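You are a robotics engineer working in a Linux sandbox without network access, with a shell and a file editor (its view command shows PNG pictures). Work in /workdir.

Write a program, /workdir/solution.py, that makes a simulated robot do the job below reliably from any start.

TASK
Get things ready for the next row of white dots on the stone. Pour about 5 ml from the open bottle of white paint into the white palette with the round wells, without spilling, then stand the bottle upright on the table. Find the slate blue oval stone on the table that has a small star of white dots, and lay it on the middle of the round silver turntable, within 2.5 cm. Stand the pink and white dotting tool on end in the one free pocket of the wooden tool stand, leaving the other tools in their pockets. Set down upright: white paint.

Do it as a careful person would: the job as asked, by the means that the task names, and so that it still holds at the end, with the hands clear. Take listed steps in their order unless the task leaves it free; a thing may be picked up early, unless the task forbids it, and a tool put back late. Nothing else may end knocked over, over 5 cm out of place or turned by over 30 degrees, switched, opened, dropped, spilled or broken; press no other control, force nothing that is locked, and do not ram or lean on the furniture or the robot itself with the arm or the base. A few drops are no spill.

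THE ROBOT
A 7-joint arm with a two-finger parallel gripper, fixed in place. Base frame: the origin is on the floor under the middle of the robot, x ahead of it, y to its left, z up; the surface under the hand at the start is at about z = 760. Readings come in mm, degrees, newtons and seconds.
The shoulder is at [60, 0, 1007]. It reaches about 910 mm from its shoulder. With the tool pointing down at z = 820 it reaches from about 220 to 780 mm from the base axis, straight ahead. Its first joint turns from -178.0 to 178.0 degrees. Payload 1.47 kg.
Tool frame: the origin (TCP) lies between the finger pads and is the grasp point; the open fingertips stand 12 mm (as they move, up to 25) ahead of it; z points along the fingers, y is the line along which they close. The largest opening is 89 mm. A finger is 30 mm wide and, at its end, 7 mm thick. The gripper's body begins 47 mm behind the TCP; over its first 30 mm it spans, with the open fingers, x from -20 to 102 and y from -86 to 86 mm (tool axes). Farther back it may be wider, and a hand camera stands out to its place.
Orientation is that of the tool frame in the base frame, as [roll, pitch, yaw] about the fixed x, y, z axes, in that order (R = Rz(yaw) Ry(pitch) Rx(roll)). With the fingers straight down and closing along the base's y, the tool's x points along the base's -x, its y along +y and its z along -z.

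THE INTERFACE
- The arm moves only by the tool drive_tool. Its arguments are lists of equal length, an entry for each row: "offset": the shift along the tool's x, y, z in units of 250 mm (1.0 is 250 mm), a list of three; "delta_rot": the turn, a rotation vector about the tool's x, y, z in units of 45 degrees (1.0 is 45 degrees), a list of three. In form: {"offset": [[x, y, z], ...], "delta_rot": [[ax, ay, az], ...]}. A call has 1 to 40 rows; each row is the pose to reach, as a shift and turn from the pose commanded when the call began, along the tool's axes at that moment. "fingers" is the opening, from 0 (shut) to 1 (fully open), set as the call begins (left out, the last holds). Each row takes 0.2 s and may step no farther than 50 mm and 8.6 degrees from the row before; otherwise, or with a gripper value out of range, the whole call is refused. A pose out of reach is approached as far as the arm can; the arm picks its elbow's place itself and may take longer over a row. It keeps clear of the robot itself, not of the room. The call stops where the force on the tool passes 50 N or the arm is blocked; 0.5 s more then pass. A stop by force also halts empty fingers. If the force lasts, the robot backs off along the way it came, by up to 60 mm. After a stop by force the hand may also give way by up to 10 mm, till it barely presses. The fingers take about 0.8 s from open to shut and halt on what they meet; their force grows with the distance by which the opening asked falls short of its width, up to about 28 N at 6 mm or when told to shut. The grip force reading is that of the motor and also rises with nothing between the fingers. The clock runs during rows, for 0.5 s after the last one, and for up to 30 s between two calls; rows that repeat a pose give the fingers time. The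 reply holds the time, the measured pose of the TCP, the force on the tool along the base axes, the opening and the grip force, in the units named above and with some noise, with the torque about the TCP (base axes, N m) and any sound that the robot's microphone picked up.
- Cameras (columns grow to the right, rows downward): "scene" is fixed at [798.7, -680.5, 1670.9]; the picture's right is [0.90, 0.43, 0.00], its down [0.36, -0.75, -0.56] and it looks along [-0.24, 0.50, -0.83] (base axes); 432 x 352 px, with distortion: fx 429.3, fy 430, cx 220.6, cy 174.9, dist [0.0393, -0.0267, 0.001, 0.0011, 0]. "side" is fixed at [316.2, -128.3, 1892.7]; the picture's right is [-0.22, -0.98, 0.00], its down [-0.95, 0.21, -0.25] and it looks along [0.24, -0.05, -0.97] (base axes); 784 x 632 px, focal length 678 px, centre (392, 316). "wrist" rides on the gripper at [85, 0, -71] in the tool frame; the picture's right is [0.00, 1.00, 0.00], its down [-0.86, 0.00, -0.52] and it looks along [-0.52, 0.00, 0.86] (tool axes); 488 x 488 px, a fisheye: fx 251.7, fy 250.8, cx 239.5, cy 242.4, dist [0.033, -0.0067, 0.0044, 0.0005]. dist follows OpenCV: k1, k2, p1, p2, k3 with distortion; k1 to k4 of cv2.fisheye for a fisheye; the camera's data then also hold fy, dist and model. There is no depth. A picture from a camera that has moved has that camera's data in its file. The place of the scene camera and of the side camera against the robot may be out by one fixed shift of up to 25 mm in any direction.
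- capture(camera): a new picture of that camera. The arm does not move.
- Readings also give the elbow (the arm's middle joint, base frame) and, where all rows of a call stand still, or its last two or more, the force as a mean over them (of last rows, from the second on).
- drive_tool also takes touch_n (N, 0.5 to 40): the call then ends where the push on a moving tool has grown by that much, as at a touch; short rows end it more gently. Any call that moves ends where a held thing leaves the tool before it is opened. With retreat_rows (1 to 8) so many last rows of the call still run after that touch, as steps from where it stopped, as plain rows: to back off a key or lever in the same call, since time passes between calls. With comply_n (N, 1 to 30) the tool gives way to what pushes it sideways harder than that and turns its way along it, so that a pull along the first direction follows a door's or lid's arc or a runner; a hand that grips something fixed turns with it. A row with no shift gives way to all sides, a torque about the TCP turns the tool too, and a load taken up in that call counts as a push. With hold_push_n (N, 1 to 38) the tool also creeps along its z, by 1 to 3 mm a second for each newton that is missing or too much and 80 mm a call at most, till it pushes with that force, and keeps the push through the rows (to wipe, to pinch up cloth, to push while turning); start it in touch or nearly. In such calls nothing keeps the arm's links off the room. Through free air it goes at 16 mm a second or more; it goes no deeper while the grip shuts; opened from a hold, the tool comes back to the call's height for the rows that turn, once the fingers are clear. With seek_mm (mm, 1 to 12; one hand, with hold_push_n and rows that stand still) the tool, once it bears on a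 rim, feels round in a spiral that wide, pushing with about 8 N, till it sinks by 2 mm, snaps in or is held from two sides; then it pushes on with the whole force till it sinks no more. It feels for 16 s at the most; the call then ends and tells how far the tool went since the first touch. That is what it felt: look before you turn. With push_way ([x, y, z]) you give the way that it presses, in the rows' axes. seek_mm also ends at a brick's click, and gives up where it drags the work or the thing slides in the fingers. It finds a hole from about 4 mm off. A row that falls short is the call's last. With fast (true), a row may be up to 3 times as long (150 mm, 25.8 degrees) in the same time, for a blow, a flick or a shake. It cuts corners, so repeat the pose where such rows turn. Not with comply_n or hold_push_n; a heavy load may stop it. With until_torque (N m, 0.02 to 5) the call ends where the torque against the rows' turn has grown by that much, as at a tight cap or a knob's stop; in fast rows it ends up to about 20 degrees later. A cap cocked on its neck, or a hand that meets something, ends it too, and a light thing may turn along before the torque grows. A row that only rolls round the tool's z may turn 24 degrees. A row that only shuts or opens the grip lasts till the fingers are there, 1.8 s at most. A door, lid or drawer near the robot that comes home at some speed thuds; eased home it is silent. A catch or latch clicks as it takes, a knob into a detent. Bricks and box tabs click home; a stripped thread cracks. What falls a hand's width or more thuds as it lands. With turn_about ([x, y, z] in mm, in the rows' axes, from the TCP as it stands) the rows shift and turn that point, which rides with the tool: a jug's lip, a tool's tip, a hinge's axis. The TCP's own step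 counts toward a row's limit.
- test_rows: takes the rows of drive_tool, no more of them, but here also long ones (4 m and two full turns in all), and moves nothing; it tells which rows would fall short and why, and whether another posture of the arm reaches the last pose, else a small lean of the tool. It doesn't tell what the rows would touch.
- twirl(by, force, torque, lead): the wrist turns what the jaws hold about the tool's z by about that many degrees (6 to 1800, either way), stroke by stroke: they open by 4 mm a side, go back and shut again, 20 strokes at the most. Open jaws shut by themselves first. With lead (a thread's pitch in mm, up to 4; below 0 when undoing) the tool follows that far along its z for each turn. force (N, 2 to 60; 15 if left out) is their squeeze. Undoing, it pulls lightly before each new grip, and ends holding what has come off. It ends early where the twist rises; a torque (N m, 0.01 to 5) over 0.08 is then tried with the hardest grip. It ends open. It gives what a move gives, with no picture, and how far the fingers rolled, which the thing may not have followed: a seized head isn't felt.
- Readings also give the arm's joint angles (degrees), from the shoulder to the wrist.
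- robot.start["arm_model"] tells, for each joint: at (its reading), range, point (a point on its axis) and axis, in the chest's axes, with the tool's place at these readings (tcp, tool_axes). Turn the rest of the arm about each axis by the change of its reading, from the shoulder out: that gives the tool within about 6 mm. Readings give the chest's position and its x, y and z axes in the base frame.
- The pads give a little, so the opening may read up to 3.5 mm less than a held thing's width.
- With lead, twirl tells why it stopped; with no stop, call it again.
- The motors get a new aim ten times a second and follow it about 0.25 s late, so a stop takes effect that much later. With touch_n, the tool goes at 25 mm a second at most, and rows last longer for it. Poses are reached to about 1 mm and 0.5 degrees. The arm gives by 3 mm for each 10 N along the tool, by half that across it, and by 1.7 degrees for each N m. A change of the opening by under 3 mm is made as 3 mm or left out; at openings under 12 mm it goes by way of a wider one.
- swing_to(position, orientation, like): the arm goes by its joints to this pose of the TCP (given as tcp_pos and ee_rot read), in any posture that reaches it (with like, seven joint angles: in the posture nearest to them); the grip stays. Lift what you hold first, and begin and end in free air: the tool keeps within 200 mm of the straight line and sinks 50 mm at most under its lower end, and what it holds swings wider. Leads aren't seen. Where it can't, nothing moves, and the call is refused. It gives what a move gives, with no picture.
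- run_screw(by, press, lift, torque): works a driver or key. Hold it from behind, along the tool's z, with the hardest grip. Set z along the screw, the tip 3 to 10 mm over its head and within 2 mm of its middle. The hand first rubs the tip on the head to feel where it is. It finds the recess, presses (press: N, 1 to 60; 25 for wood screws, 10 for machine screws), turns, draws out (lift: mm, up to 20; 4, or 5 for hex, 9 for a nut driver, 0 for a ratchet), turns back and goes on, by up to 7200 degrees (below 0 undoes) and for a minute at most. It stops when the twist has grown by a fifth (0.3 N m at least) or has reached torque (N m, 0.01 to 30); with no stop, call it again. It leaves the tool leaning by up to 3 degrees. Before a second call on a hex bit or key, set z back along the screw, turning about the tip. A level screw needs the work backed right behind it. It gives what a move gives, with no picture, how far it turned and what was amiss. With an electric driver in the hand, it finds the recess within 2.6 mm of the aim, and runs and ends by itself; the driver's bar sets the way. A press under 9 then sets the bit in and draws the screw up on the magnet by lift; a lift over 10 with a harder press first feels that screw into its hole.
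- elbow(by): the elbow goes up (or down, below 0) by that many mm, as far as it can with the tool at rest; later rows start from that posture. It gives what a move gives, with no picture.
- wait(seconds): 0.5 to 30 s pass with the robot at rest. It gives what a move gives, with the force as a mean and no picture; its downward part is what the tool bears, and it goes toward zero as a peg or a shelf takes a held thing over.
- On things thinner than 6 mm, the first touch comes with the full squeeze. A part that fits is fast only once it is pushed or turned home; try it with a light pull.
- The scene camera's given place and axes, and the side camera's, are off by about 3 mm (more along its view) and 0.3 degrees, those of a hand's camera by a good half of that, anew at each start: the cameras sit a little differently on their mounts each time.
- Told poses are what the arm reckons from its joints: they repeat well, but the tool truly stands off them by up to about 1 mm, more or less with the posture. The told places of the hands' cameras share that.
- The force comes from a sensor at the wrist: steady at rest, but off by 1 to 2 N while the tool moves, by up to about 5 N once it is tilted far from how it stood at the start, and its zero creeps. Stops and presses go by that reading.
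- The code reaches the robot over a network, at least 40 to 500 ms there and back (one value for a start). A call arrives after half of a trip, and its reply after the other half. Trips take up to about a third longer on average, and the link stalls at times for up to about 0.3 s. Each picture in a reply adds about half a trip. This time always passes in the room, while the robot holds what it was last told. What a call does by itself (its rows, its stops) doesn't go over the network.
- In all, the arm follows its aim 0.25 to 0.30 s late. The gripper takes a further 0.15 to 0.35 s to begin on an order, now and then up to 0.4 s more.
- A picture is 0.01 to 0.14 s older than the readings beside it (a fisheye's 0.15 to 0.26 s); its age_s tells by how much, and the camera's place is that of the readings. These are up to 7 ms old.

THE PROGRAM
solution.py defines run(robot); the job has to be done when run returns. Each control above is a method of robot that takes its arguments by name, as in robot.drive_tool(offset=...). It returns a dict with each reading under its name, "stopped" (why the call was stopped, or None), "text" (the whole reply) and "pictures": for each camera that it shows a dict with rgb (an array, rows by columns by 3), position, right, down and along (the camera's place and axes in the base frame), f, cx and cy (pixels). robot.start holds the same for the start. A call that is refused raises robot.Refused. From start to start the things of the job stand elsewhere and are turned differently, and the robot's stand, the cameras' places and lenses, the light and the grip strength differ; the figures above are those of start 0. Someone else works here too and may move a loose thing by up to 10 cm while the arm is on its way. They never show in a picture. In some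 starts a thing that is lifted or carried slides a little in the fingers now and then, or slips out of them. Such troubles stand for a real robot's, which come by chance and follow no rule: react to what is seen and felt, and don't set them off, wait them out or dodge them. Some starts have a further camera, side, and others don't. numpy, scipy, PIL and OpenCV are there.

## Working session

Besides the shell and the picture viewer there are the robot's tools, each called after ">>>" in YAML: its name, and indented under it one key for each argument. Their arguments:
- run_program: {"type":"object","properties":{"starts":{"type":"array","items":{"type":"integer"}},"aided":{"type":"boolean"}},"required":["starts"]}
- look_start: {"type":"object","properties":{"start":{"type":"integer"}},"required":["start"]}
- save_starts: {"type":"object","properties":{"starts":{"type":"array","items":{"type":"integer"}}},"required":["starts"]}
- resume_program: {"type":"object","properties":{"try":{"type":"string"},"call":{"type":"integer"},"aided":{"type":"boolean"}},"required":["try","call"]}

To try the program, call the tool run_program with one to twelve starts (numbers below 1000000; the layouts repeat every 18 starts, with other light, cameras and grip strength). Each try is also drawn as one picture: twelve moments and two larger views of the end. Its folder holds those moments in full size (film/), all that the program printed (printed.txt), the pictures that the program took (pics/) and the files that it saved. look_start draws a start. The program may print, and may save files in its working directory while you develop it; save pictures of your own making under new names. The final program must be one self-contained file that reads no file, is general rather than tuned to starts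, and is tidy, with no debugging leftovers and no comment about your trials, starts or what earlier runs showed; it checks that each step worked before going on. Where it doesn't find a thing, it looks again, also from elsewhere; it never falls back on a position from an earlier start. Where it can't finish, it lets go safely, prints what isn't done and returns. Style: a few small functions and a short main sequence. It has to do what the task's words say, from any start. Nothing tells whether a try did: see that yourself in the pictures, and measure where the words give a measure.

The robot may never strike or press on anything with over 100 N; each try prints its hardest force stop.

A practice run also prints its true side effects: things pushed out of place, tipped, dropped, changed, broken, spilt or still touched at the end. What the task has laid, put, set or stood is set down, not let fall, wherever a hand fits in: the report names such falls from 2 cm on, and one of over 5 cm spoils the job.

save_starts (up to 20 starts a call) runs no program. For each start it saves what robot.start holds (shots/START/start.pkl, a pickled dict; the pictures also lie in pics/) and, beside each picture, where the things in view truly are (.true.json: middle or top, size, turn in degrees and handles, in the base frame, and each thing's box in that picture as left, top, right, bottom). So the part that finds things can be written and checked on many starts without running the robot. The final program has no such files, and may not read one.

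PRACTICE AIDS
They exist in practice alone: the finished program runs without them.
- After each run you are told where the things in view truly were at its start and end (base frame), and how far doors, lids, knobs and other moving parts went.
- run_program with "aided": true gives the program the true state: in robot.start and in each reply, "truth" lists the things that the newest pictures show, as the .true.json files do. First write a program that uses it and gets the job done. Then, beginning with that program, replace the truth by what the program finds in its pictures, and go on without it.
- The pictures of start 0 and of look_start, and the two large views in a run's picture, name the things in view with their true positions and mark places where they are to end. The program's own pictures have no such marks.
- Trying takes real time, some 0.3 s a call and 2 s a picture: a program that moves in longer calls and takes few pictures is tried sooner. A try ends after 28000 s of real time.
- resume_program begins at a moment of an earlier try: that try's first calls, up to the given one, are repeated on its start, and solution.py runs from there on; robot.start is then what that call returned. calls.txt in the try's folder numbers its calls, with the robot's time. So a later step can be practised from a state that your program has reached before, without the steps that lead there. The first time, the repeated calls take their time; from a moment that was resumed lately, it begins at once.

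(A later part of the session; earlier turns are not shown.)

>>> run_program:
  starts: [1111,1112,1113,1114,1115,1116,1117,1118,1119,1120,1123,1127]

```text
start 1111: the program ran to its end; ended at 300 s after 160 calls; force stops 0; side effects: none; picture: runs/063_start1111/film.png
truly, at the start (base frame, mm): white paint bottle middle [266.0, 280.0, 810.0], turned -39.0 degrees; paint palette middle [620.0, 328.0, 767.0], turned -61.0 degrees; craft table top [620.0, 200.0, 760.0], turned -90.0 degrees; slate blue oval stone middle [528.0, 116.0, 770.0], turned -87.0 degrees; turntable top top [580.0, -70.0, 793.0], turned -90.0 degrees; pink and white dotting tool middle [703.0, 144.0, 766.0], turned 4.0 degrees; free tool stand pocket top [862.0, 92.0, 768.0], turned -90.0 degrees; paint bottle cap middle [410.0, 450.0, 767.0], turned -90.0 degrees
truly, at the end (base frame, mm): white paint bottle middle [260.0, 284.0, 810.0], turned -51.0 degrees; paint palette middle [620.0, 328.0, 767.0], turned -61.0 degrees; craft table top [620.0, 200.0, 760.0], turned -90.0 degrees; slate blue oval stone middle [580.0, -71.0, 802.0], turned -99.0 degrees; turntable top top [580.0, -70.0, 793.0], turned -90.0 degrees; pink and white dotting tool middle [864.0, 91.0, 836.0], turned -8.0 degrees; free tool stand pocket top [862.0, 92.0, 768.0], turned -90.0 degrees; turntable plate middle [580.0, -70.0, 788.0], turned to 0.1 degrees (shut 0.0, open 360.0); cotton swab middle [641.0, 15.0, 762.0], turned -100.0 degrees; cotton swab middle [663.0, 15.0, 762.0], turned -93.0 degrees; paper towel middle [638.0, 212.0, 760.0], its own corners [[507.0, 360.0, 760.0], [490.0, 81.0, 760.0], [769.0, 63.0, 760.0], [787.0, 343.0, 760.0]], 100% lying open; cotton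 swab middle [685.0, 15.0, 762.0], turned -86.0 degrees; rinsing water cup middle [750.0, -35.0, 798.0], turned -90.0 degrees; work lamp head middle [860.0, 247.0, 1171.0], turned to -0.0 degrees (shut -40.0, open 40.0)
truly, parts that move: turntable plate turns from 0 (shut) to 360 (open) degrees: -0 at the start, -0 to 0.2 on the way, 0.1 at the end; work lamp head turns from -40 (shut) to 40 (open) degrees: -0 at the start, -0 to -0 on the way, -0 at the end

start 1112: the program ran to its end; ended at 305 s after 142 calls; force stops 0; side effects: none; picture: runs/063_start1112/film.png
truly, at the start (base frame, mm): white paint bottle middle [360.0, 503.0, 810.0], turned -47.0 degrees; paint palette middle [579.0, 312.0, 767.0], turned -29.0 degrees; craft table top [670.0, 200.0, 760.0], turned -90.0 degrees; slate blue oval stone middle [727.0, 267.0, 770.0], turned -87.0 degrees; turntable top top [630.0, -70.0, 793.0], turned -90.0 degrees; pink and white dotting tool middle [753.0, 144.0, 766.0], turned 4.0 degrees; free tool stand pocket top [912.0, 92.0, 768.0], turned -90.0 degrees; paint bottle cap middle [460.0, 450.0, 767.0], turned -90.0 degrees
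truly, at the end (base frame, mm): white paint bottle middle [360.0, 501.0, 810.0], turned -60.0 degrees; paint palette middle [579.0, 312.0, 767.0], turned -29.0 degrees; craft table top [670.0, 200.0, 760.0], turned -90.0 degrees; slate blue oval stone middle [630.0, -69.0, 802.0], turned -95.0 degrees; turntable top top [630.0, -70.0, 793.0], turned -90.0 degrees; pink and white dotting tool middle [914.0, 90.0, 836.0], turned -39.0 degrees; free tool stand pocket top [912.0, 92.0, 768.0], turned -90.0 degrees; turntable plate middle [630.0, -70.0, 788.0], turned to 0.2 degrees (shut 0.0, open 360.0); painting turntable middle [630.0, -70.0, 770.0], turned -90.0 degrees; cotton swab middle [691.0, 15.0, 762.0], turned -100.0 degrees; cotton swab middle [713.0, 15.0, 762.0], turned -93.0 degrees; paper towel middle [688.0, 211.0, 760.0], its own corners [[558.0, 360.0, 760.0], [539.0, 81.0, 760.0], [818.0, 62.0, 760.0], [837.0, 342.0, 760.0]], 100% lying open; cotton swab middle [735.0, 15.0, 762.0], turned -86.0 degrees
truly, parts that move: turntable plate turns from 0 (shut) to 360 (open) degrees: -0 at the start, -0 to 0.4 on the way, 0.2 at the end; left table drawer slides from 0 (shut) to 320 (open) mm: 0 at the start, 0 to 0 on the way, 0 at the end; right table drawer slides from 0 (shut) to 320 (open) mm: 0 at the start, 0 to 0 on the way, 0 at the end

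start 1113: the program ran to its end; ended at 312 s after 162 calls; force stops 0; side effects: none; picture: runs/063_start1113/film.png
truly, at the start (base frame, mm): white paint bottle middle [432.0, 476.0, 810.0], turned -111.0 degrees; paint palette middle [777.0, 274.0, 767.0], turned -97.0 degrees; craft table top [620.0, 150.0, 760.0], turned -90.0 degrees; slate blue oval stone middle [571.0, 194.0, 770.0], turned -87.0 degrees; turntable top top [580.0, -120.0, 793.0], turned -90.0 degrees; pink and white dotting tool middle [703.0, 94.0, 766.0], turned 4.0 degrees; free tool stand pocket top [862.0, 42.0, 768.0], turned -90.0 degrees; turntable plate middle [580.0, -120.0, 788.0], turned to -0.0 degrees (shut 0.0, open 360.0); cotton swab middle [641.0, -35.0, 762.0], turned -100.0 degrees; cotton swab middle [663.0, -35.0, 762.0], turned -93.0 degrees; painting turntable middle [580.0, -120.0, 770.0], turned -90.0 degrees; cotton swab middle [685.0, -35.0, 762.0], turned -86.0 degrees; paper towel middle [638.0, 162.0, 760.0], its own corners [[507.0, 310.0, 760.0], [489.0, 31.0, 760.0], [769.0, 13.0, 760.0], [787.0, 293.0, 760.0]], 100% lying open; rinsing water cup middle [750.0, -85.0, 798.0], turned -90.0 degrees; work lamp head middle [860.0, 197.0, 1171.0], turned to -0.0 degrees (shut -40.0, open 40.0); green and white dotting tool middle [864.0, 74.0, 836.0], turned -43.0 degrees
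truly, at the end (base frame, mm): white paint bottle middle [432.0, 483.0, 810.0], turned -98.0 degrees; paint palette middle [777.0, 274.0, 767.0], turned -97.0 degrees; craft table top [620.0, 150.0, 760.0], turned -90.0 degrees; slate blue oval stone middle [580.0, -121.0, 802.0], turned -99.0 degrees; turntable top top [580.0, -120.0, 793.0], turned -90.0 degrees; pink and white dotting tool middle [865.0, 40.0, 836.0], turned -30.0 degrees; free tool stand pocket top [862.0, 42.0, 768.0], turned -90.0 degrees; turntable plate middle [580.0, -120.0, 788.0], turned to 0.5 degrees (shut 0.0, open 360.0); paper towel middle [638.0, 162.0, 760.0], its own corners [[507.0, 310.0, 760.0], [490.0, 30.0, 760.0], [770.0, 13.0, 760.0], [787.0, 293.0, 760.0]], 100% lying open; cotton swab middle [641.0, -35.0, 762.0], turned -100.0 degrees; painting turntable middle [580.0, -120.0, 770.0], turned -90.0 degrees; cotton swab middle [663.0, -35.0, 762.0], turned -93.0 degrees; cotton swab middle [685.0, -35.0, 762.0], turned -86.0 degrees; work lamp head middle [860.0, 197.0, 1171.0], turned to -0.0 degrees (shut -40.0, open 40.0)
truly, parts that move: turntable plate turns from 0 (shut) to 360 (open) degrees: -0 at the start, -1.8 to 0.5 on the way, 0.5 at the end; work lamp head turns from -40 (shut) to 40 (open) degrees: -0 at the start, -0 to -0 on the way, -0 at the end; dial turns from 0 (shut) to 355 (open) degrees: 0 at the start, 0 to 0 on the way, 0 at the end

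start 1114: the program ran to its end; ended at 220 s after 133 calls; force stops 0; side effects: none; picture: runs/063_start1114/film.png
truly, at the start (base frame, mm): white paint bottle middle [346.0, 342.0, 810.0], turned -4.0 degrees; paint palette middle [745.0, 231.0, 767.0], turned -165.0 degrees; craft table top [670.0, 100.0, 760.0], turned -90.0 degrees; slate blue oval stone middle [608.0, 191.0, 770.0], turned -87.0 degrees; turntable top top [630.0, -170.0, 793.0], turned -90.0 degrees; pink and white dotting tool middle [753.0, 44.0, 766.0], turned 4.0 degrees; free tool stand pocket top [912.0, -8.0, 768.0], turned -90.0 degrees; turntable plate middle [630.0, -170.0, 788.0], turned to -0.0 degrees (shut 0.0, open 360.0); painting turntable middle [630.0, -170.0, 770.0], turned -90.0 degrees; cotton swab middle [691.0, -85.0, 762.0], turned -100.0 degrees; cotton swab middle [713.0, -85.0, 762.0], turned -93.0 degrees; paper towel middle [688.0, 112.0, 760.0], its own corners [[557.0, 260.0, 760.0], [539.0, -19.0, 760.0], [819.0, -37.0, 760.0], [837.0, 243.0, 760.0]], 100% lying open
truly, at the end (base frame, mm): white paint bottle middle [344.0, 345.0, 810.0], turned -10.0 degrees; paint palette middle [745.0, 231.0, 767.0], turned -165.0 degrees; craft table top [670.0, 100.0, 760.0], turned -90.0 degrees; slate blue oval stone middle [630.0, -170.0, 802.0], turned -104.0 degrees; turntable top top [630.0, -170.0, 793.0], turned -90.0 degrees; pink and white dotting tool middle [914.0, -9.0, 836.0], turned -13.0 degrees; free tool stand pocket top [912.0, -8.0, 768.0], turned -90.0 degrees; paper towel middle [688.0, 112.0, 760.0], its own corners [[557.0, 260.0, 760.0], [540.0, -19.0, 760.0], [819.0, -37.0, 760.0], [837.0, 243.0, 760.0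]], 100% lying open; turntable plate middle [630.0, -170.0, 788.0], turned to -0.3 degrees (shut 0.0, open 360.0); paint bottle cap middle [460.0, 350.0, 767.0], turned -90.0 degrees; cotton swab middle [691.0, -85.0, 762.0], turned -100.0 degrees
truly, parts that move: turntable plate turns from 0 (shut) to 360 (open) degrees: -0 at the start, -0.3 to 0.3 on the way, -0.3 at the end; work lamp head turns from -40 (shut) to 40 (open) degrees: -0 at the start, -0 to -0 on the way, -0 at the end

start 1115: the program ran to its end; ended at 244 s after 139 calls; force stops 0; side effects: none; picture: runs/063_start1115/film.png
truly, at the start (base frame, mm): white paint bottle middle [279.0, 410.0, 810.0], turned -54.0 degrees; paint palette middle [760.0, 172.0, 767.0], turned 161.0 degrees; craft table top [620.0, 100.0, 760.0], turned -90.0 degrees; slate blue oval stone middle [742.0, -11.0, 770.0], turned -87.0 degrees; turntable top top [580.0, -170.0, 793.0], turned -90.0 degrees; pink and white dotting tool middle [703.0, 44.0, 766.0], turned 4.0 degrees; free tool stand pocket top [862.0, -8.0, 768.0], turned -90.0 degrees; paint bottle cap middle [410.0, 350.0, 767.0], turned -90.0 degrees; small mixing cup middle [545.0, 445.0, 780.0], turned -90.0 degrees; blue paint pot middle [610.0, 350.0, 774.0], turned -90.0 degrees; pink pot lid middle [650.0, 435.0, 784.0], turned -90.0 degrees; bare oval cement stone middle [550.0, 560.0, 769.0], turned -102.0 degrees; pink paint pot middle [650.0, 435.0, 773.0], turned -90.0 degrees; wooden stirring stick middle [603.0, 520.0, 761.0], turned -94.0 degrees; paint bottle cap middle [750.0, 390.0, 856.0], turned -105.0 degrees; teal pot lid middle [665.0, 510.0, 784.0], turned -90.0 degrees
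truly, at the end (base frame, mm): white paint bottle middle [278.0, 411.0, 810.0], turned -54.0 degrees; paint palette middle [760.0, 172.0, 767.0], turned 161.0 degrees; craft table top [620.0, 100.0, 760.0], turned -90.0 degrees; slate blue oval stone middle [579.0, -169.0, 802.0], turned -108.0 degrees; turntable top top [580.0, -170.0, 793.0], turned -90.0 degrees; pink and white dotting tool middle [864.0, -10.0, 836.0], turned -60.0 degrees; free tool stand pocket top [862.0, -8.0, 768.0], turned -90.0 degrees; paper towel middle [638.0, 112.0, 760.0], its own corners [[507.0, 261.0, 760.0], [489.0, -19.0, 760.0], [769.0, -37.0, 760.0], [787.0, 243.0, 760.0]], 100% lying open; turntable plate middle [580.0, -170.0, 788.0], turned to 0.1 degrees (shut 0.0, open 360.0); cotton swab middle [641.0, -85.0, 762.0], turned -100.0 degrees; work lamp head middle [860.0, 147.0, 1171.0], turned to -0.0 degrees (shut -40.0, open 40.0); cotton swab middle [663.0, -85.0, 762.0], turned -93.0 degrees; painting turntable middle [580.0, -170.0, 770.0], turned -90.0 degrees; paint bottle cap middle [410.0, 350.0, 767.0], turned -90.0 degrees; cotton swab middle [685.0, -85.0, 762.0], turned -86.0 degrees
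truly, parts that move: turntable plate turns from 0 (shut) to 360 (open) degrees: -0 at the start, -0 to 0.1 on the way, 0.1 at the end; work lamp head turns from -40 (shut) to 40 (open) degrees: -0 at the start, -0 to -0 on the way, -0 at the end; left table drawer slides from 0 (shut) to 320 (open) mm: 0 at the start, 0 to 0 on the way, 0 at the end; right table drawer slides from 0 (shut) to 320 (open) mm: 0 at the start, 0 to 0 on the way, 0 at the end

start 1116: the program ran to its end; ended at 273 s after 144 calls; force stops 0; side effects: none; picture: runs/063_start1116/film.png
truly, at the start (base frame, mm): white paint bottle middle [279.0, 112.0, 810.0], turned 57.0 degrees; paint palette middle [766.0, -8.0, 766.0], turned 37.0 degrees; craft table top [620.0, -150.0, 760.0], turned -90.0 degrees; slate blue oval stone middle [622.0, -18.0, 770.0], turned -87.0 degrees; turntable top top [580.0, -420.0, 793.0], turned -90.0 degrees; pink and white dotting tool middle [703.0, -206.0, 766.0], turned 4.0 degrees; free tool stand pocket top [862.0, -258.0, 768.0], turned -90.0 degrees; small mixing cup middle [545.0, 195.0, 780.0], turned -90.0 degrees; paint bottle cap middle [410.0, 100.0, 767.0], turned -90.0 degrees; bare oval cement stone middle [550.0, 310.0, 769.0], turned -102.0 degrees; rough round cement cast middle [555.0, 410.0, 770.0], turned -60.0 degrees; wooden stirring stick middle [603.0, 270.0, 761.0], turned -94.0 degrees; pink pot lid middle [650.0, 185.0, 784.0], turned -90.0 degrees; teal pot lid middle [665.0, 260.0, 784.0], turned -90.0 degrees; blue paint pot middle [610.0, 100.0, 774.0], turned -90.0 degrees; pink paint pot middle [650.0, 185.0, 773.0], turned -90.0 degrees
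truly, at the end (base frame, mm): white paint bottle middle [277.0, 114.0, 810.0], turned 43.0 degrees; paint palette middle [766.0, -8.0, 766.0], turned 37.0 degrees; craft table top [620.0, -150.0, 760.0], turned -90.0 degrees; slate blue oval stone middle [580.0, -421.0, 802.0], turned -129.0 degrees; turntable top top [580.0, -420.0, 793.0], turned -90.0 degrees; pink and white dotting tool middle [864.0, -258.0, 836.0], turned 4.0 degrees; free tool stand pocket top [863.0, -258.0, 768.0], turned -90.0 degrees; paint bottle cap middle [410.0, 100.0, 767.0], turned -90.0 degrees; small mixing cup middle [545.0, 195.0, 780.0], turned -90.0 degrees; blue paint pot middle [610.0, 100.0, 774.0], turned -90.0 degrees; pink pot lid middle [650.0, 185.0, 784.0], turned -90.0 degrees; paint bottle cap middle [750.0, 140.0, 856.0], turned -105.0 degrees; pink paint pot middle [650.0, 185.0, 773.0], turned -90.0 degrees; bare oval cement stone middle [550.0, 310.0, 769.0], turned -102.0 degrees; wooden stirring stick middle [603.0, 270.0, 761.0], turned -94.0 degrees; teal pot lid middle [665.0, 260.0, 784.0], turned -90.0 degrees
truly, parts that move: dial turns from 0 (shut) to 355 (open) degrees: 0 at the start, 0 to 0 on the way, 0 at the end; left table drawer slides from 0 (shut) to 320 (open) mm: 0 at the start, 0 to 0 on the way, 0 at the end; work lamp head turns from -40 (shut) to 40 (open) degrees: -0 at the start, -0 to -0 on the way, -0 at the end; turntable plate turns from 0 (shut) to 360 (open) degrees: -0 at the start, -0.1 to -0 on the way, -0 at the end; swab box lid turns from 0 (shut) to 115 (open) degrees: -0 at the start, -0 to -0 on the way, -0 at the end

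start 1117: the program ran to its end; ended at 264 s after 151 calls; force stops 0; side effects: none; picture: runs/063_start1117/film.png
truly, at the start (base frame, mm): white paint bottle middle [426.0, 222.0, 810.0], turned 106.0 degrees; paint palette middle [799.0, 203.0, 767.0], turned -121.0 degrees; craft table top [670.0, 100.0, 760.0], turned -90.0 degrees; slate blue oval stone middle [568.0, 198.0, 770.0], turned -87.0 degrees; turntable top top [630.0, -170.0, 793.0], turned -90.0 degrees; pink and white dotting tool middle [753.0, 44.0, 766.0], turned 4.0 degrees; free tool stand pocket top [912.0, -8.0, 768.0], turned -90.0 degrees; turntable plate middle [630.0, -170.0, 788.0], turned to -0.0 degrees (shut 0.0, open 360.0); painting turntable middle [630.0, -170.0, 770.0], turned -90.0 degrees; cotton swab middle [691.0, -85.0, 762.0], turned -100.0 degrees; paper towel middle [688.0, 112.0, 760.0], its own corners [[557.0, 260.0, 760.0], [539.0, -19.0, 760.0], [819.0, -37.0, 760.0], [837.0, 243.0, 760.0]], 100% lying open; cotton swab middle [713.0, -85.0, 762.0], turned -93.0 degrees; cotton swab middle [735.0, -85.0, 762.0], turned -86.0 degrees; paint bottle cap middle [460.0, 350.0, 767.0], turned -90.0 degrees; rinsing water cup middle [800.0, -135.0, 798.0], turned -90.0 degrees; black round stone middle [600.0, -330.0, 770.0], turned -82.0 degrees
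truly, at the end (base frame, mm): white paint bottle middle [427.0, 221.0, 810.0], turned 106.0 degrees; paint palette middle [799.0, 203.0, 767.0], turned -121.0 degrees; craft table top [670.0, 100.0, 760.0], turned -90.0 degrees; slate blue oval stone middle [631.0, -171.0, 802.0], turned -105.0 degrees; turntable top top [630.0, -170.0, 793.0], turned -90.0 degrees; pink and white dotting tool middle [916.0, -10.0, 835.0], turned -28.0 degrees; free tool stand pocket top [912.0, -8.0, 768.0], turned -90.0 degrees; paper towel middle [688.0, 112.0, 760.0], its own corners [[557.0, 260.0, 760.0], [540.0, -19.0, 760.0], [819.0, -37.0, 760.0], [837.0, 243.0, 760.0]], 100% lying open; turntable plate middle [630.0, -170.0, 788.0], turned to 0.1 degrees (shut 0.0, open 360.0); paint bottle cap middle [460.0, 350.0, 767.0], turned -90.0 degrees; cotton swab middle [691.0, -85.0, 762.0], turned -100.0 degrees
truly, parts that move: turntable plate turns from 0 (shut) to 360 (open) degrees: -0 at the start, -0 to 0.1 on the way, 0.1 at the end; left table drawer slides from 0 (shut) to 320 (open) mm: 0 at the start, 0 to 0 on the way, 0 at the end; work lamp head turns from -40 (shut) to 40 (open) degrees: -0 at the start, -0 to -0 on the way, -0 at the end

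start 1118: the program ran to its end; ended at 267 s after 151 calls; force stops 0; side effects: none; picture: runs/063_start1118/film.png
truly, at the start (base frame, mm): white paint bottle middle [261.0, 107.0, 810.0], turned 114.0 degrees; paint palette middle [711.0, 56.0, 767.0], turned -167.0 degrees; craft table top [620.0, -50.0, 760.0], turned -90.0 degrees; slate blue oval stone middle [511.0, -38.0, 770.0], turned -87.0 degrees; turntable top top [580.0, -320.0, 793.0], turned -90.0 degrees; pink and white dotting tool middle [703.0, -106.0, 766.0], turned 4.0 degrees; free tool stand pocket top [862.0, -158.0, 768.0], turned -90.0 degrees; turntable plate middle [580.0, -320.0, 788.0], turned to -0.0 degrees (shut 0.0, open 360.0); painting turntable middle [580.0, -320.0, 770.0], turned -90.0 degrees; black round stone middle [550.0, -480.0, 770.0], turned -82.0 degrees; cotton swab middle [641.0, -235.0, 762.0], turned -100.0 degrees; cotton swab middle [663.0, -235.0, 762.0], turned -93.0 degrees; cotton swab middle [685.0, -235.0, 762.0], turned -86.0 degrees; rinsing water cup middle [750.0, -285.0, 798.0], turned -90.0 degrees; teal oval stone middle [545.0, -580.0, 769.0], turned -10.0 degrees; right table drawer middle [419.0, -430.0, 659.0], slid to 0.0 (shut 0.0, open 320.0)
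truly, at the end (base frame, mm): white paint bottle middle [263.0, 99.0, 810.0], turned 104.0 degrees; paint palette middle [711.0, 55.0, 767.0], turned -167.0 degrees; craft table top [620.0, -50.0, 760.0], turned -90.0 degrees; slate blue oval stone middle [580.0, -320.0, 802.0], turned -121.0 degrees; turntable top top [580.0, -320.0, 793.0], turned -90.0 degrees; pink and white dotting tool middle [864.0, -161.0, 836.0], turned -74.0 degrees; free tool stand pocket top [862.0, -158.0, 768.0], turned -90.0 degrees; paint bottle cap middle [410.0, 200.0, 767.0], turned -90.0 degrees; blue paint pot middle [610.0, 200.0, 774.0], turned -90.0 degrees; paper towel middle [637.0, -38.0, 760.0], its own corners [[507.0, 112.0, 760.0], [488.0, -167.0, 760.0], [767.0, -187.0, 760.0], [787.0, 92.0, 760.0]], 100% lying open; small mixing cup middle [545.0, 295.0, 780.0], turned -90.0 degrees; paint bottle cap middle [750.0, 240.0, 856.0], turned -105.0 degrees; work lamp head middle [860.0, -3.0, 1171.0], turned to -0.0 degrees (shut -40.0, open 40.0); pink pot lid middle [650.0, 285.0, 784.0], turned -90.0 degrees; pink paint pot middle [650.0, 285.0, 773.0], turned -90.0 degrees
truly, parts that move: turntable plate turns from 0 (shut) to 360 (open) degrees: -0 at the start, -0 to 0.5 on the way, 0.4 at the end; right table drawer slides from 0 (shut) to 320 (open) mm: 0 at the start, 0 to 0 on the way, 0 at the end; work lamp head turns from -40 (shut) to 40 (open) degrees: -0 at the start, -0 to -0 on the way, -0 at the end
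Step broken off: the bottle has slid in the fingers.

start 1119: the program ran to its end; ended at 286 s after 153 calls; force stops 0; side effects: none; picture: runs/063_start1119/film.png
truly, at the start (base frame, mm): white paint bottle middle [285.0, 415.0, 810.0], turned -149.0 degrees; paint palette middle [731.0, 325.0, 767.0], turned -131.0 degrees; craft table top [620.0, 200.0, 760.0], turned -90.0 degrees; slate blue oval stone middle [530.0, 88.0, 770.0], turned -87.0 degrees; turntable top top [580.0, -70.0, 793.0], turned -90.0 degrees; pink and white dotting tool middle [703.0, 144.0, 766.0], turned 4.0 degrees; free tool stand pocket top [862.0, 92.0, 768.0], turned -90.0 degrees; turntable plate middle [580.0, -70.0, 788.0], turned to -0.0 degrees (shut 0.0, open 360.0); cotton swab middle [641.0, 15.0, 762.0], turned -100.0 degrees; black round stone middle [550.0, -230.0, 770.0], turned -82.0 degrees; cotton swab middle [663.0, 15.0, 762.0], turned -93.0 degrees; cotton swab middle [685.0, 15.0, 762.0], turned -86.0 degrees; paper towel middle [638.0, 212.0, 760.0], its own corners [[507.0, 361.0, 760.0], [489.0, 81.0, 760.0], [769.0, 63.0, 760.0], [787.0, 343.0, 760.0]], 100% lying open; rinsing water cup middle [750.0, -35.0, 798.0], turned -90.0 degrees
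truly, at the end (base frame, mm): white paint bottle middle [285.0, 417.0, 810.0], turned -150.0 degrees; paint palette middle [731.0, 325.0, 767.0], turned -131.0 degrees; craft table top [620.0, 200.0, 760.0], turned -90.0 degrees; slate blue oval stone middle [581.0, -70.0, 802.0], turned -98.0 degrees; turntable top top [580.0, -70.0, 793.0], turned -90.0 degrees; pink and white dotting tool middle [866.0, 90.0, 835.0], turned -17.0 degrees; free tool stand pocket top [862.0, 92.0, 768.0], turned -90.0 degrees; turntable plate middle [580.0, -70.0, 788.0], turned to -0.1 degrees (shut 0.0, open 360.0); cotton swab middle [641.0, 15.0, 762.0], turned -100.0 degrees; cotton swab middle [663.0, 15.0, 762.0], turned -93.0 degrees; paper towel middle [638.0, 212.0, 760.0], its own corners [[507.0, 361.0, 760.0], [489.0, 82.0, 760.0], [768.0, 63.0, 760.0], [787.0, 343.0, 760.0]], 100% lying open; cotton swab middle [685.0, 15.0, 762.0], turned -86.0 degrees; rinsing water cup middle [750.0, -35.0, 798.0], turned -90.0 degrees; work lamp head middle [860.0, 247.0, 1171.0], turned to -0.0 degrees (shut -40.0, open 40.0)
truly, parts that move: turntable plate turns from 0 (shut) to 360 (open) degrees: -0 at the start, -0.1 to -0 on the way, -0.1 at the end; work lamp head turns from -40 (shut) to 40 (open) degrees: -0 at the start, -0 to -0 on the way, -0 at the end

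start 1120: the program ran to its end; ended at 273 s after 140 calls; force stops 0; side effects: none; picture: runs/063_start1120/film.png
truly, at the start (base frame, mm): white paint bottle middle [335.0, 228.0, 810.0], turned -78.0 degrees; paint palette middle [725.0, 61.0, 767.0], turned 84.0 degrees; craft table top [620.0, -50.0, 760.0], turned -90.0 degrees; slate blue oval stone middle [531.0, -38.0, 770.0], turned -87.0 degrees; turntable top top [580.0, -320.0, 793.0], turned -90.0 degrees; pink and white dotting tool middle [703.0, -106.0, 766.0], turned 4.0 degrees; free tool stand pocket top [862.0, -158.0, 768.0], turned -90.0 degrees; turntable plate middle [580.0, -320.0, 788.0], turned to -0.0 degrees (shut 0.0, open 360.0); paper towel middle [638.0, -38.0, 760.0], its own corners [[507.0, 110.0, 760.0], [489.0, -169.0, 760.0], [769.0, -187.0, 760.0], [787.0, 93.0, 760.0]], 100% lying open; painting turntable middle [580.0, -320.0, 770.0], turned -90.0 degrees; cotton swab middle [641.0, -235.0, 762.0], turned -100.0 degrees
truly, at the end (base frame, mm): white paint bottle middle [335.0, 227.0, 810.0], turned -80.0 degrees; paint palette middle [725.0, 61.0, 767.0], turned 84.0 degrees; craft table top [620.0, -50.0, 760.0], turned -90.0 degrees; slate blue oval stone middle [580.0, -321.0, 802.0], turned -121.0 degrees; turntable top top [580.0, -320.0, 793.0], turned -90.0 degrees; pink and white dotting tool middle [864.0, -160.0, 836.0], turned -35.0 degrees; free tool stand pocket top [862.0, -158.0, 768.0], turned -90.0 degrees; paint bottle cap middle [410.0, 200.0, 767.0], turned -90.0 degrees; blue paint pot middle [610.0, 200.0, 774.0], turned -90.0 degrees; paper towel middle [638.0, -38.0, 760.0], its own corners [[507.0, 111.0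, 760.0], [489.0, -169.0, 760.0], [769.0, -187.0, 760.0], [787.0, 93.0, 760.0]], 100% lying open; small mixing cup middle [545.0, 295.0, 780.0], turned -90.0 degrees; work lamp head middle [860.0, -3.0, 1171.0], turned to -0.0 degrees (shut -40.0, open 40.0); paint bottle cap middle [750.0, 240.0, 856.0], turned -105.0 degrees; pink pot lid middle [650.0, 285.0, 784.0], turned -90.0 degrees; pink paint pot middle [650.0, 285.0, 773.0], turned -90.0 degrees
truly, parts that move: turntable plate turns from 0 (shut) to 360 (open) degrees: -0 at the start, -0.1 to 0.1 on the way, -0.1 at the end; work lamp head turns from -40 (shut) to 40 (open) degrees: -0 at the start, -0 to -0 on the way, -0 at the end

start 1123: the program ran to its end; ended at 232 s after 138 calls; force stops 0; side effects: none; picture: runs/063_start1123/film.png
truly, at the start (base frame, mm): white paint bottle middle [434.0, 166.0, 810.0], turned 71.0 degrees; paint palette middle [618.0, 272.0, 767.0], turned 49.0 degrees; craft table top [620.0, 150.0, 760.0], turned -90.0 degrees; slate blue oval stone middle [766.0, 263.0, 770.0], turned -87.0 degrees; turntable top top [580.0, -120.0, 793.0], turned -90.0 degrees; pink and white dotting tool middle [703.0, 94.0, 766.0], turned 4.0 degrees; free tool stand pocket top [862.0, 42.0, 768.0], turned -90.0 degrees; black round stone middle [550.0, -280.0, 770.0], turned -82.0 degrees; turntable plate middle [580.0, -120.0, 788.0], turned to -0.0 degrees (shut 0.0, open 360.0); teal oval stone middle [545.0, -380.0, 769.0], turned -10.0 degrees; varnish brush middle [625.0, -350.0, 765.0], turned 91.0 degrees; purple mandala stone middle [550.0, -505.0, 769.0], turned -100.0 degrees; cotton swab middle [641.0, -35.0, 762.0], turned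 -100.0 degrees
truly, at the end (base frame, mm): white paint bottle middle [434.0, 167.0, 810.0], turned 71.0 degrees; paint palette middle [618.0, 272.0, 767.0], turned 49.0 degrees; craft table top [620.0, 150.0, 760.0], turned -90.0 degrees; slate blue oval stone middle [582.0, -120.0, 802.0], turned -102.0 degrees; turntable top top [580.0, -120.0, 793.0], turned -91.0 degrees; pink and white dotting tool middle [864.0, 40.0, 836.0], turned -51.0 degrees; free tool stand pocket top [862.0, 42.0, 768.0], turned -90.0 degrees; turntable plate middle [580.0, -120.0, 788.0], turned to -0.8 degrees (shut 0.0, open 360.0); paper towel middle [638.0, 162.0, 760.0], its own corners [[507.0, 310.0, 760.0], [489.0, 31.0, 760.0], [769.0, 13.0, 760.0], [787.0, 293.0, 760.0]], 100% lying open; cotton swab middle [641.0, -35.0, 762.0], turned -100.0 degrees; cotton swab middle [663.0, -35.0, 762.0], turned -93.0 degrees; cotton swab middle [685.0, -35.0, 762.0], turned -86.0 degrees; work lamp head middle [860.0, 197.0, 1171.0], turned to -0.0 degrees (shut -40.0, open 40.0)
truly, parts that move: turntable plate turns from 0 (shut) to 360 (open) degrees: -0 at the start, -0.8 to -0 on the way, -0.8 at the end; work lamp head turns from -40 (shut) to 40 (open) degrees: -0 at the start, -0 to -0 on the way, -0 at the end; dial turns from 0 (shut) to 355 (open) degrees: 0 at the start, 0 to 0 on the way, 0 at the end

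start 1127: the program ran to its end; ended at 214 s after 132 calls; force stops 0; side effects: none; picture: runs/063_start1127/film.png
truly, at the start (base frame, mm): white paint bottle middle [428.0, 313.0, 810.0], turned -76.0 degrees; paint palette middle [576.0, 287.0, 767.0], turned -101.0 degrees; craft table top [620.0, 200.0, 760.0], turned -90.0 degrees; slate blue oval stone middle [780.0, 261.0, 769.0], turned -87.0 degrees; turntable top top [580.0, -70.0, 793.0], turned -90.0 degrees; pink and white dotting tool middle [703.0, 144.0, 766.0], turned 4.0 degrees; free tool stand pocket top [862.0, 92.0, 768.0], turned -90.0 degrees; paint bottle cap middle [410.0, 450.0, 767.0], turned -90.0 degrees; small mixing cup middle [545.0, 545.0, 780.0], turned -90.0 degrees; blue paint pot middle [610.0, 450.0, 774.0], turned -90.0 degrees; paper towel middle [638.0, 212.0, 760.0], its own corners [[507.0, 360.0, 760.0], [490.0, 81.0, 760.0], [769.0, 63.0, 760.0], [787.0, 343.0, 760.0]], 100% lying open
truly, at the end (base frame, mm): white paint bottle middle [428.0, 315.0, 810.0], turned -76.0 degrees; paint palette middle [576.0, 287.0, 767.0], turned -101.0 degrees; craft table top [620.0, 200.0, 760.0], turned -90.0 degrees; slate blue oval stone middle [580.0, -70.0, 802.0], turned -97.0 degrees; turntable top top [580.0, -70.0, 793.0], turned -88.0 degrees; pink and white dotting tool middle [864.0, 91.0, 836.0], turned -11.0 degrees; free tool stand pocket top [862.0, 92.0, 768.0], turned -90.0 degrees; turntable plate middle [580.0, -70.0, 788.0], turned to 1.8 degrees (shut 0.0, open 360.0); cotton swab middle [641.0, 15.0, 762.0], turned -100.0 degrees; cotton swab middle [663.0, 15.0, 762.0], turned -93.0 degrees; paper towel middle [638.0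, 212.0, 760.0], its own corners [[507.0, 360.0, 760.0], [490.0, 81.0, 760.0], [769.0, 63.0, 760.0], [787.0, 343.0, 760.0]], 100% lying open; cotton swab middle [685.0, 15.0, 762.0], turned -86.0 degrees; rinsing water cup middle [750.0, -35.0, 798.0], turned -90.0 degrees; work lamp head middle [860.0, 247.0, 1171.0], turned to -0.0 degrees (shut -40.0, open 40.0)
truly, parts that move: turntable plate turns from 0 (shut) to 360 (open) degrees: -0 at the start, -0 to 1.8 on the way, 1.8 at the end; work lamp head turns from -40 (shut) to 40 (open) degrees: -0 at the start, -0 to -0 on the way, -0 at the end
```

```bash
cd /workdir; cmp solution.py dev/final_063.py && echo same; python dev/wells.py 061; cp v/m.png v/w061.png; python dev/wells.py 063; cp v/m.png v/w063.png
```

```text
same
runs/061_start1099 47 [1.0, 1.3, 1.9, 2.3, 2.9, 2.9, 4.0, 4.3]
runs/061_start1100 33 [1.3, 1.9, 2.5, 2.6, 3.3, 4.0, 3.7, 4.5]
runs/061_start1101 25 [2.4, 2.6, 3.3, 4.0, 4.5, 4.5, 5.7, 7.0]
runs/061_start1102 34 [2.0, 2.3, 2.6, 3.0, 3.3, 3.7, 5.0, 5.0]
runs/061_start1103 22 [0.0, 2.0, 2.3, 2.4, 3.0, 4.0, 4.3, 5.0]
runs/061_start1104 32 [1.2, 2.0, 2.3, 2.5, 4.0, 4.0, 5.0, 5.2]
runs/061_start1105 33 [1.6, 2.3, 2.5, 3.2, 3.7, 4.0, 5.0, 4.0]
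runs/061_start1106 26 [2.3, 2.7, 3.2, 3.1, 3.7, 3.7, 4.0, 4.0]
runs/061_start1107 22 [1.3, 1.8, 2.3, 2.4, 3.2, 3.7, 6.5, 7.2]
runs/061_start1108 30 [1.3, 2.3, 2.3, 2.9, 3.5, 4.5, 4.8, 5.5]
runs/061_start1109 35 [1.8, 2.4, 2.6, 3.2, 4.0, 4.3, 5.0, 5.2]
runs/061_start1110 23 [1.8, 2.3, 2.5, 3.3, 4.0, 4.3, 5.2, 4.2]
runs/063_start1111 38 [1.2, 2.1, 2.4, 3.2, 3.7, 4.0, 5.0, 5.5]
runs/063_start1112 22 [0.9, 1.2, 1.9, 2.4, 2.6, 3.3, 4.3, 4.5]
runs/063_start1113 27 [0.0, 0.0, 0.5, 0.6, 1.9, 2.7, 5.5, 5.5]
runs/063_start1114 25 [1.7, 2.1, 2.4, 3.0, 3.7, 3.1, 3.1, 3.1]
runs/063_start1115 28 [2.0, 2.4, 2.7, 3.2, 4.0, 4.3, 5.5, 5.5]
runs/063_start1116 30 [0.9, 1.1, 1.9, 2.4, 3.1, 3.8, 4.5, 5.2]
runs/063_start1117 28 [1.0, 1.1, 1.9, 2.1, 2.4, 3.2, 3.7, 4.2]
runs/063_start1118 21 [1.6, 2.4, 2.7, 3.2, 3.5, 4.3, 4.3, 4.2]
runs/063_start1119 35 [1.7, 2.0, 2.3, 2.7, 3.0, 3.3, 4.3, 3.4]
runs/063_start1120 28 [1.3, 2.0, 2.5, 2.9, 3.5, 4.3, 4.8, 5.2]
runs/063_start1123 27 [0.5, 0.9, 1.3, 2.1, 2.3, 2.9, 4.0, 4.3]
runs/063_start1127 24 [1.1, 1.8, 2.1, 2.5, 3.0, 3.5, 6.8, 7.5]
```

View /workdir/v/w063.png

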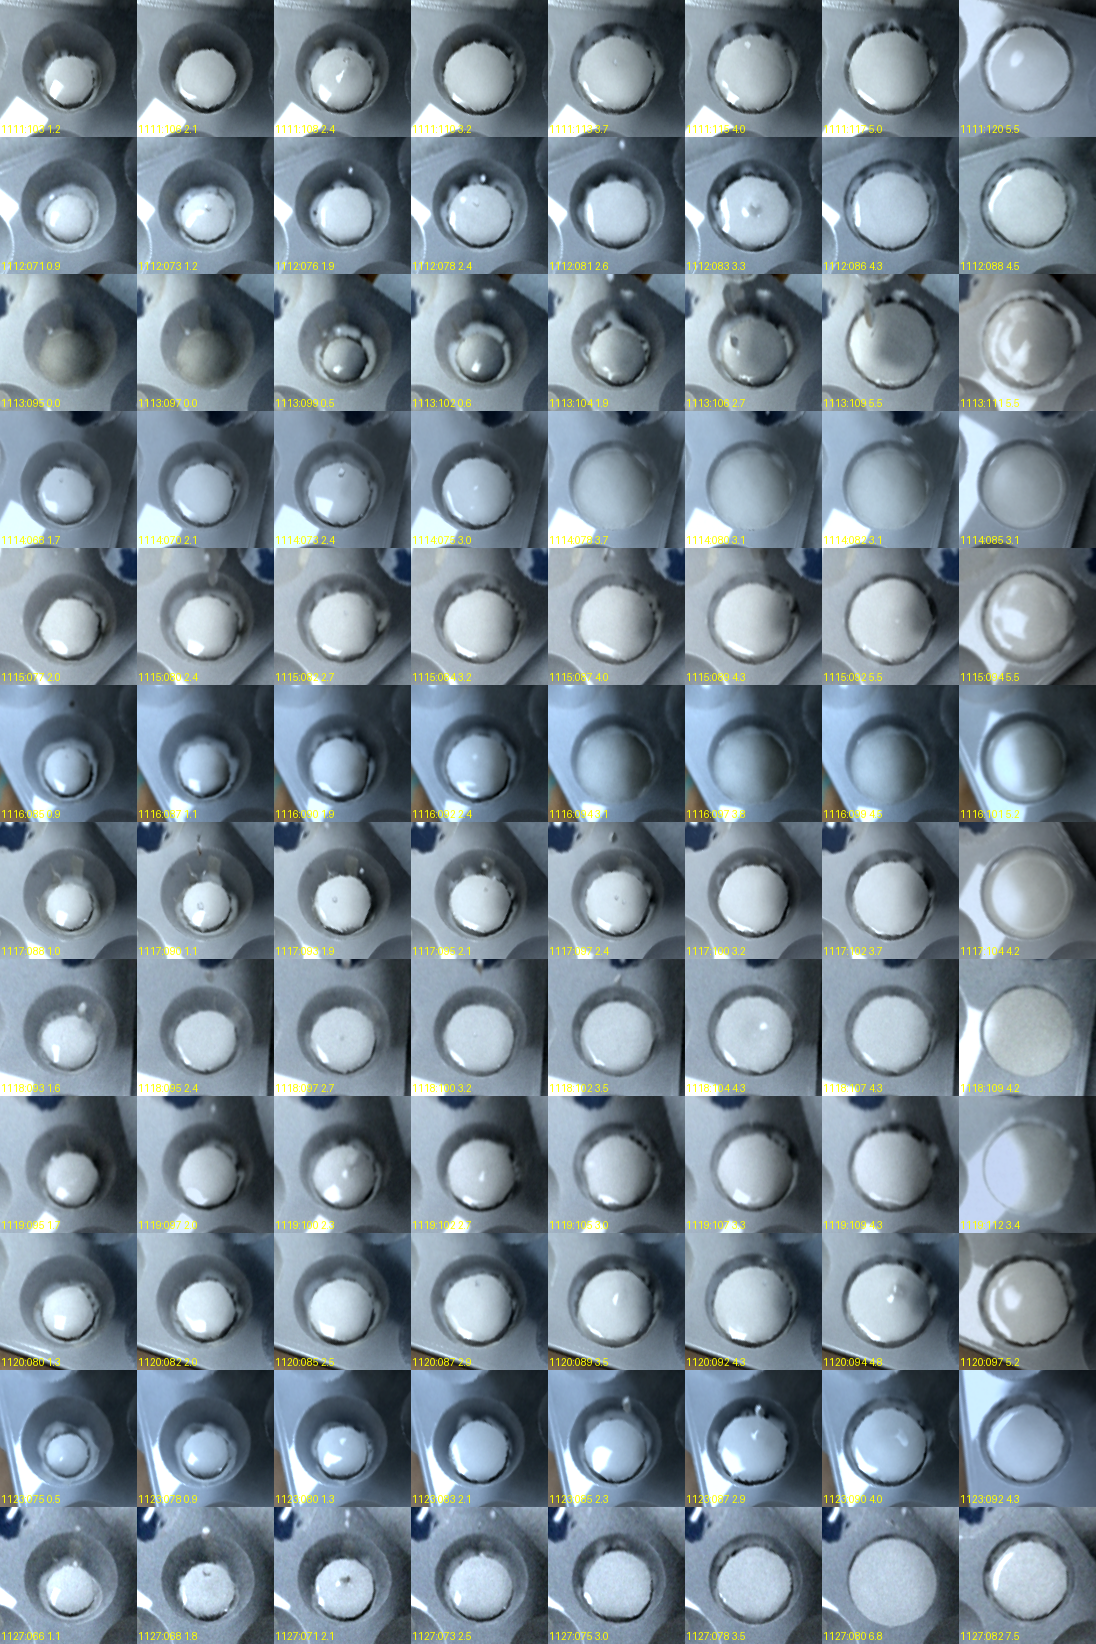

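```bash
cd /workdir && cmp solution.py dev/final_063.py && echo same && wc -l solution.py && grep -n -i -E "open\(|truth|imwrite|pickle|trial|start [0-9]|run 0" solution.py; grep -n "#" solution.py | head -60
```

```text
same
916 solution.py
15:CAMERA = np.array([85.0, 0.0, -71.0])  # tool frame
20:WELLS = np.array([[x, y, 0.0] for x in (0.0, -41.5) for y in (0.0, 42.0, -42.0)])  # from the white well
25:DOSE = 5.0  # ml
26:FLOW = 0.35  # the least ml that a step of the pour adds once the paint runs
27:CARRY = 50.0  # how high the bottle is carried: just clear of the low things on the table
28:ROCK = 12.0  # the bottle is rolled this far and back at each step of the pour, lest the paint hang and then gush
29:HOVER = 20.0  # how far over its place a held thing begins to feel its way down
46:# ---------------------------------------------------------------- geometry
84:HOLD = hand(0, 70)  # the hand on the upright bottle
85:MOUTH = HOLD.T @ (45 * UP) + (0, 0, 5)  # the held bottle's mouth in the tool frame
88:# ---------------------------------------------------------------- seeing
338:    doubt = 0.2 * dry * (radii[4:-7] > 14)  # the rim of a dry well may pass for a wide patch
351:    if before > 2 and (clearness < 0.38 or amount < before - 1.1):  # the patch is lost in glare: assume a brisk flow
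370:# ---------------------------------------------------------------- moving
462:        self.way_back = None  # the poses over and at the place that the held thing came from
481:            over, place = self.way_back  # the fingers may have caught the thing again, hanging lower
559:# ---------------------------------------------------------------- routes
627:# ---------------------------------------------------------------- shared steps
704:# ---------------------------------------------------------------- the paint
739:        if poured + 0.6 + max(0, poured - before - 0.8) > DOSE:  # with what is still on its way
788:# ---------------------------------------------------------------- the stone
817:# ---------------------------------------------------------------- the dotting tool
834:    if lean > 4:  # this hold cannot turn it upright, so it is to be laid down nearer
875:# ---------------------------------------------------------------- the job
```

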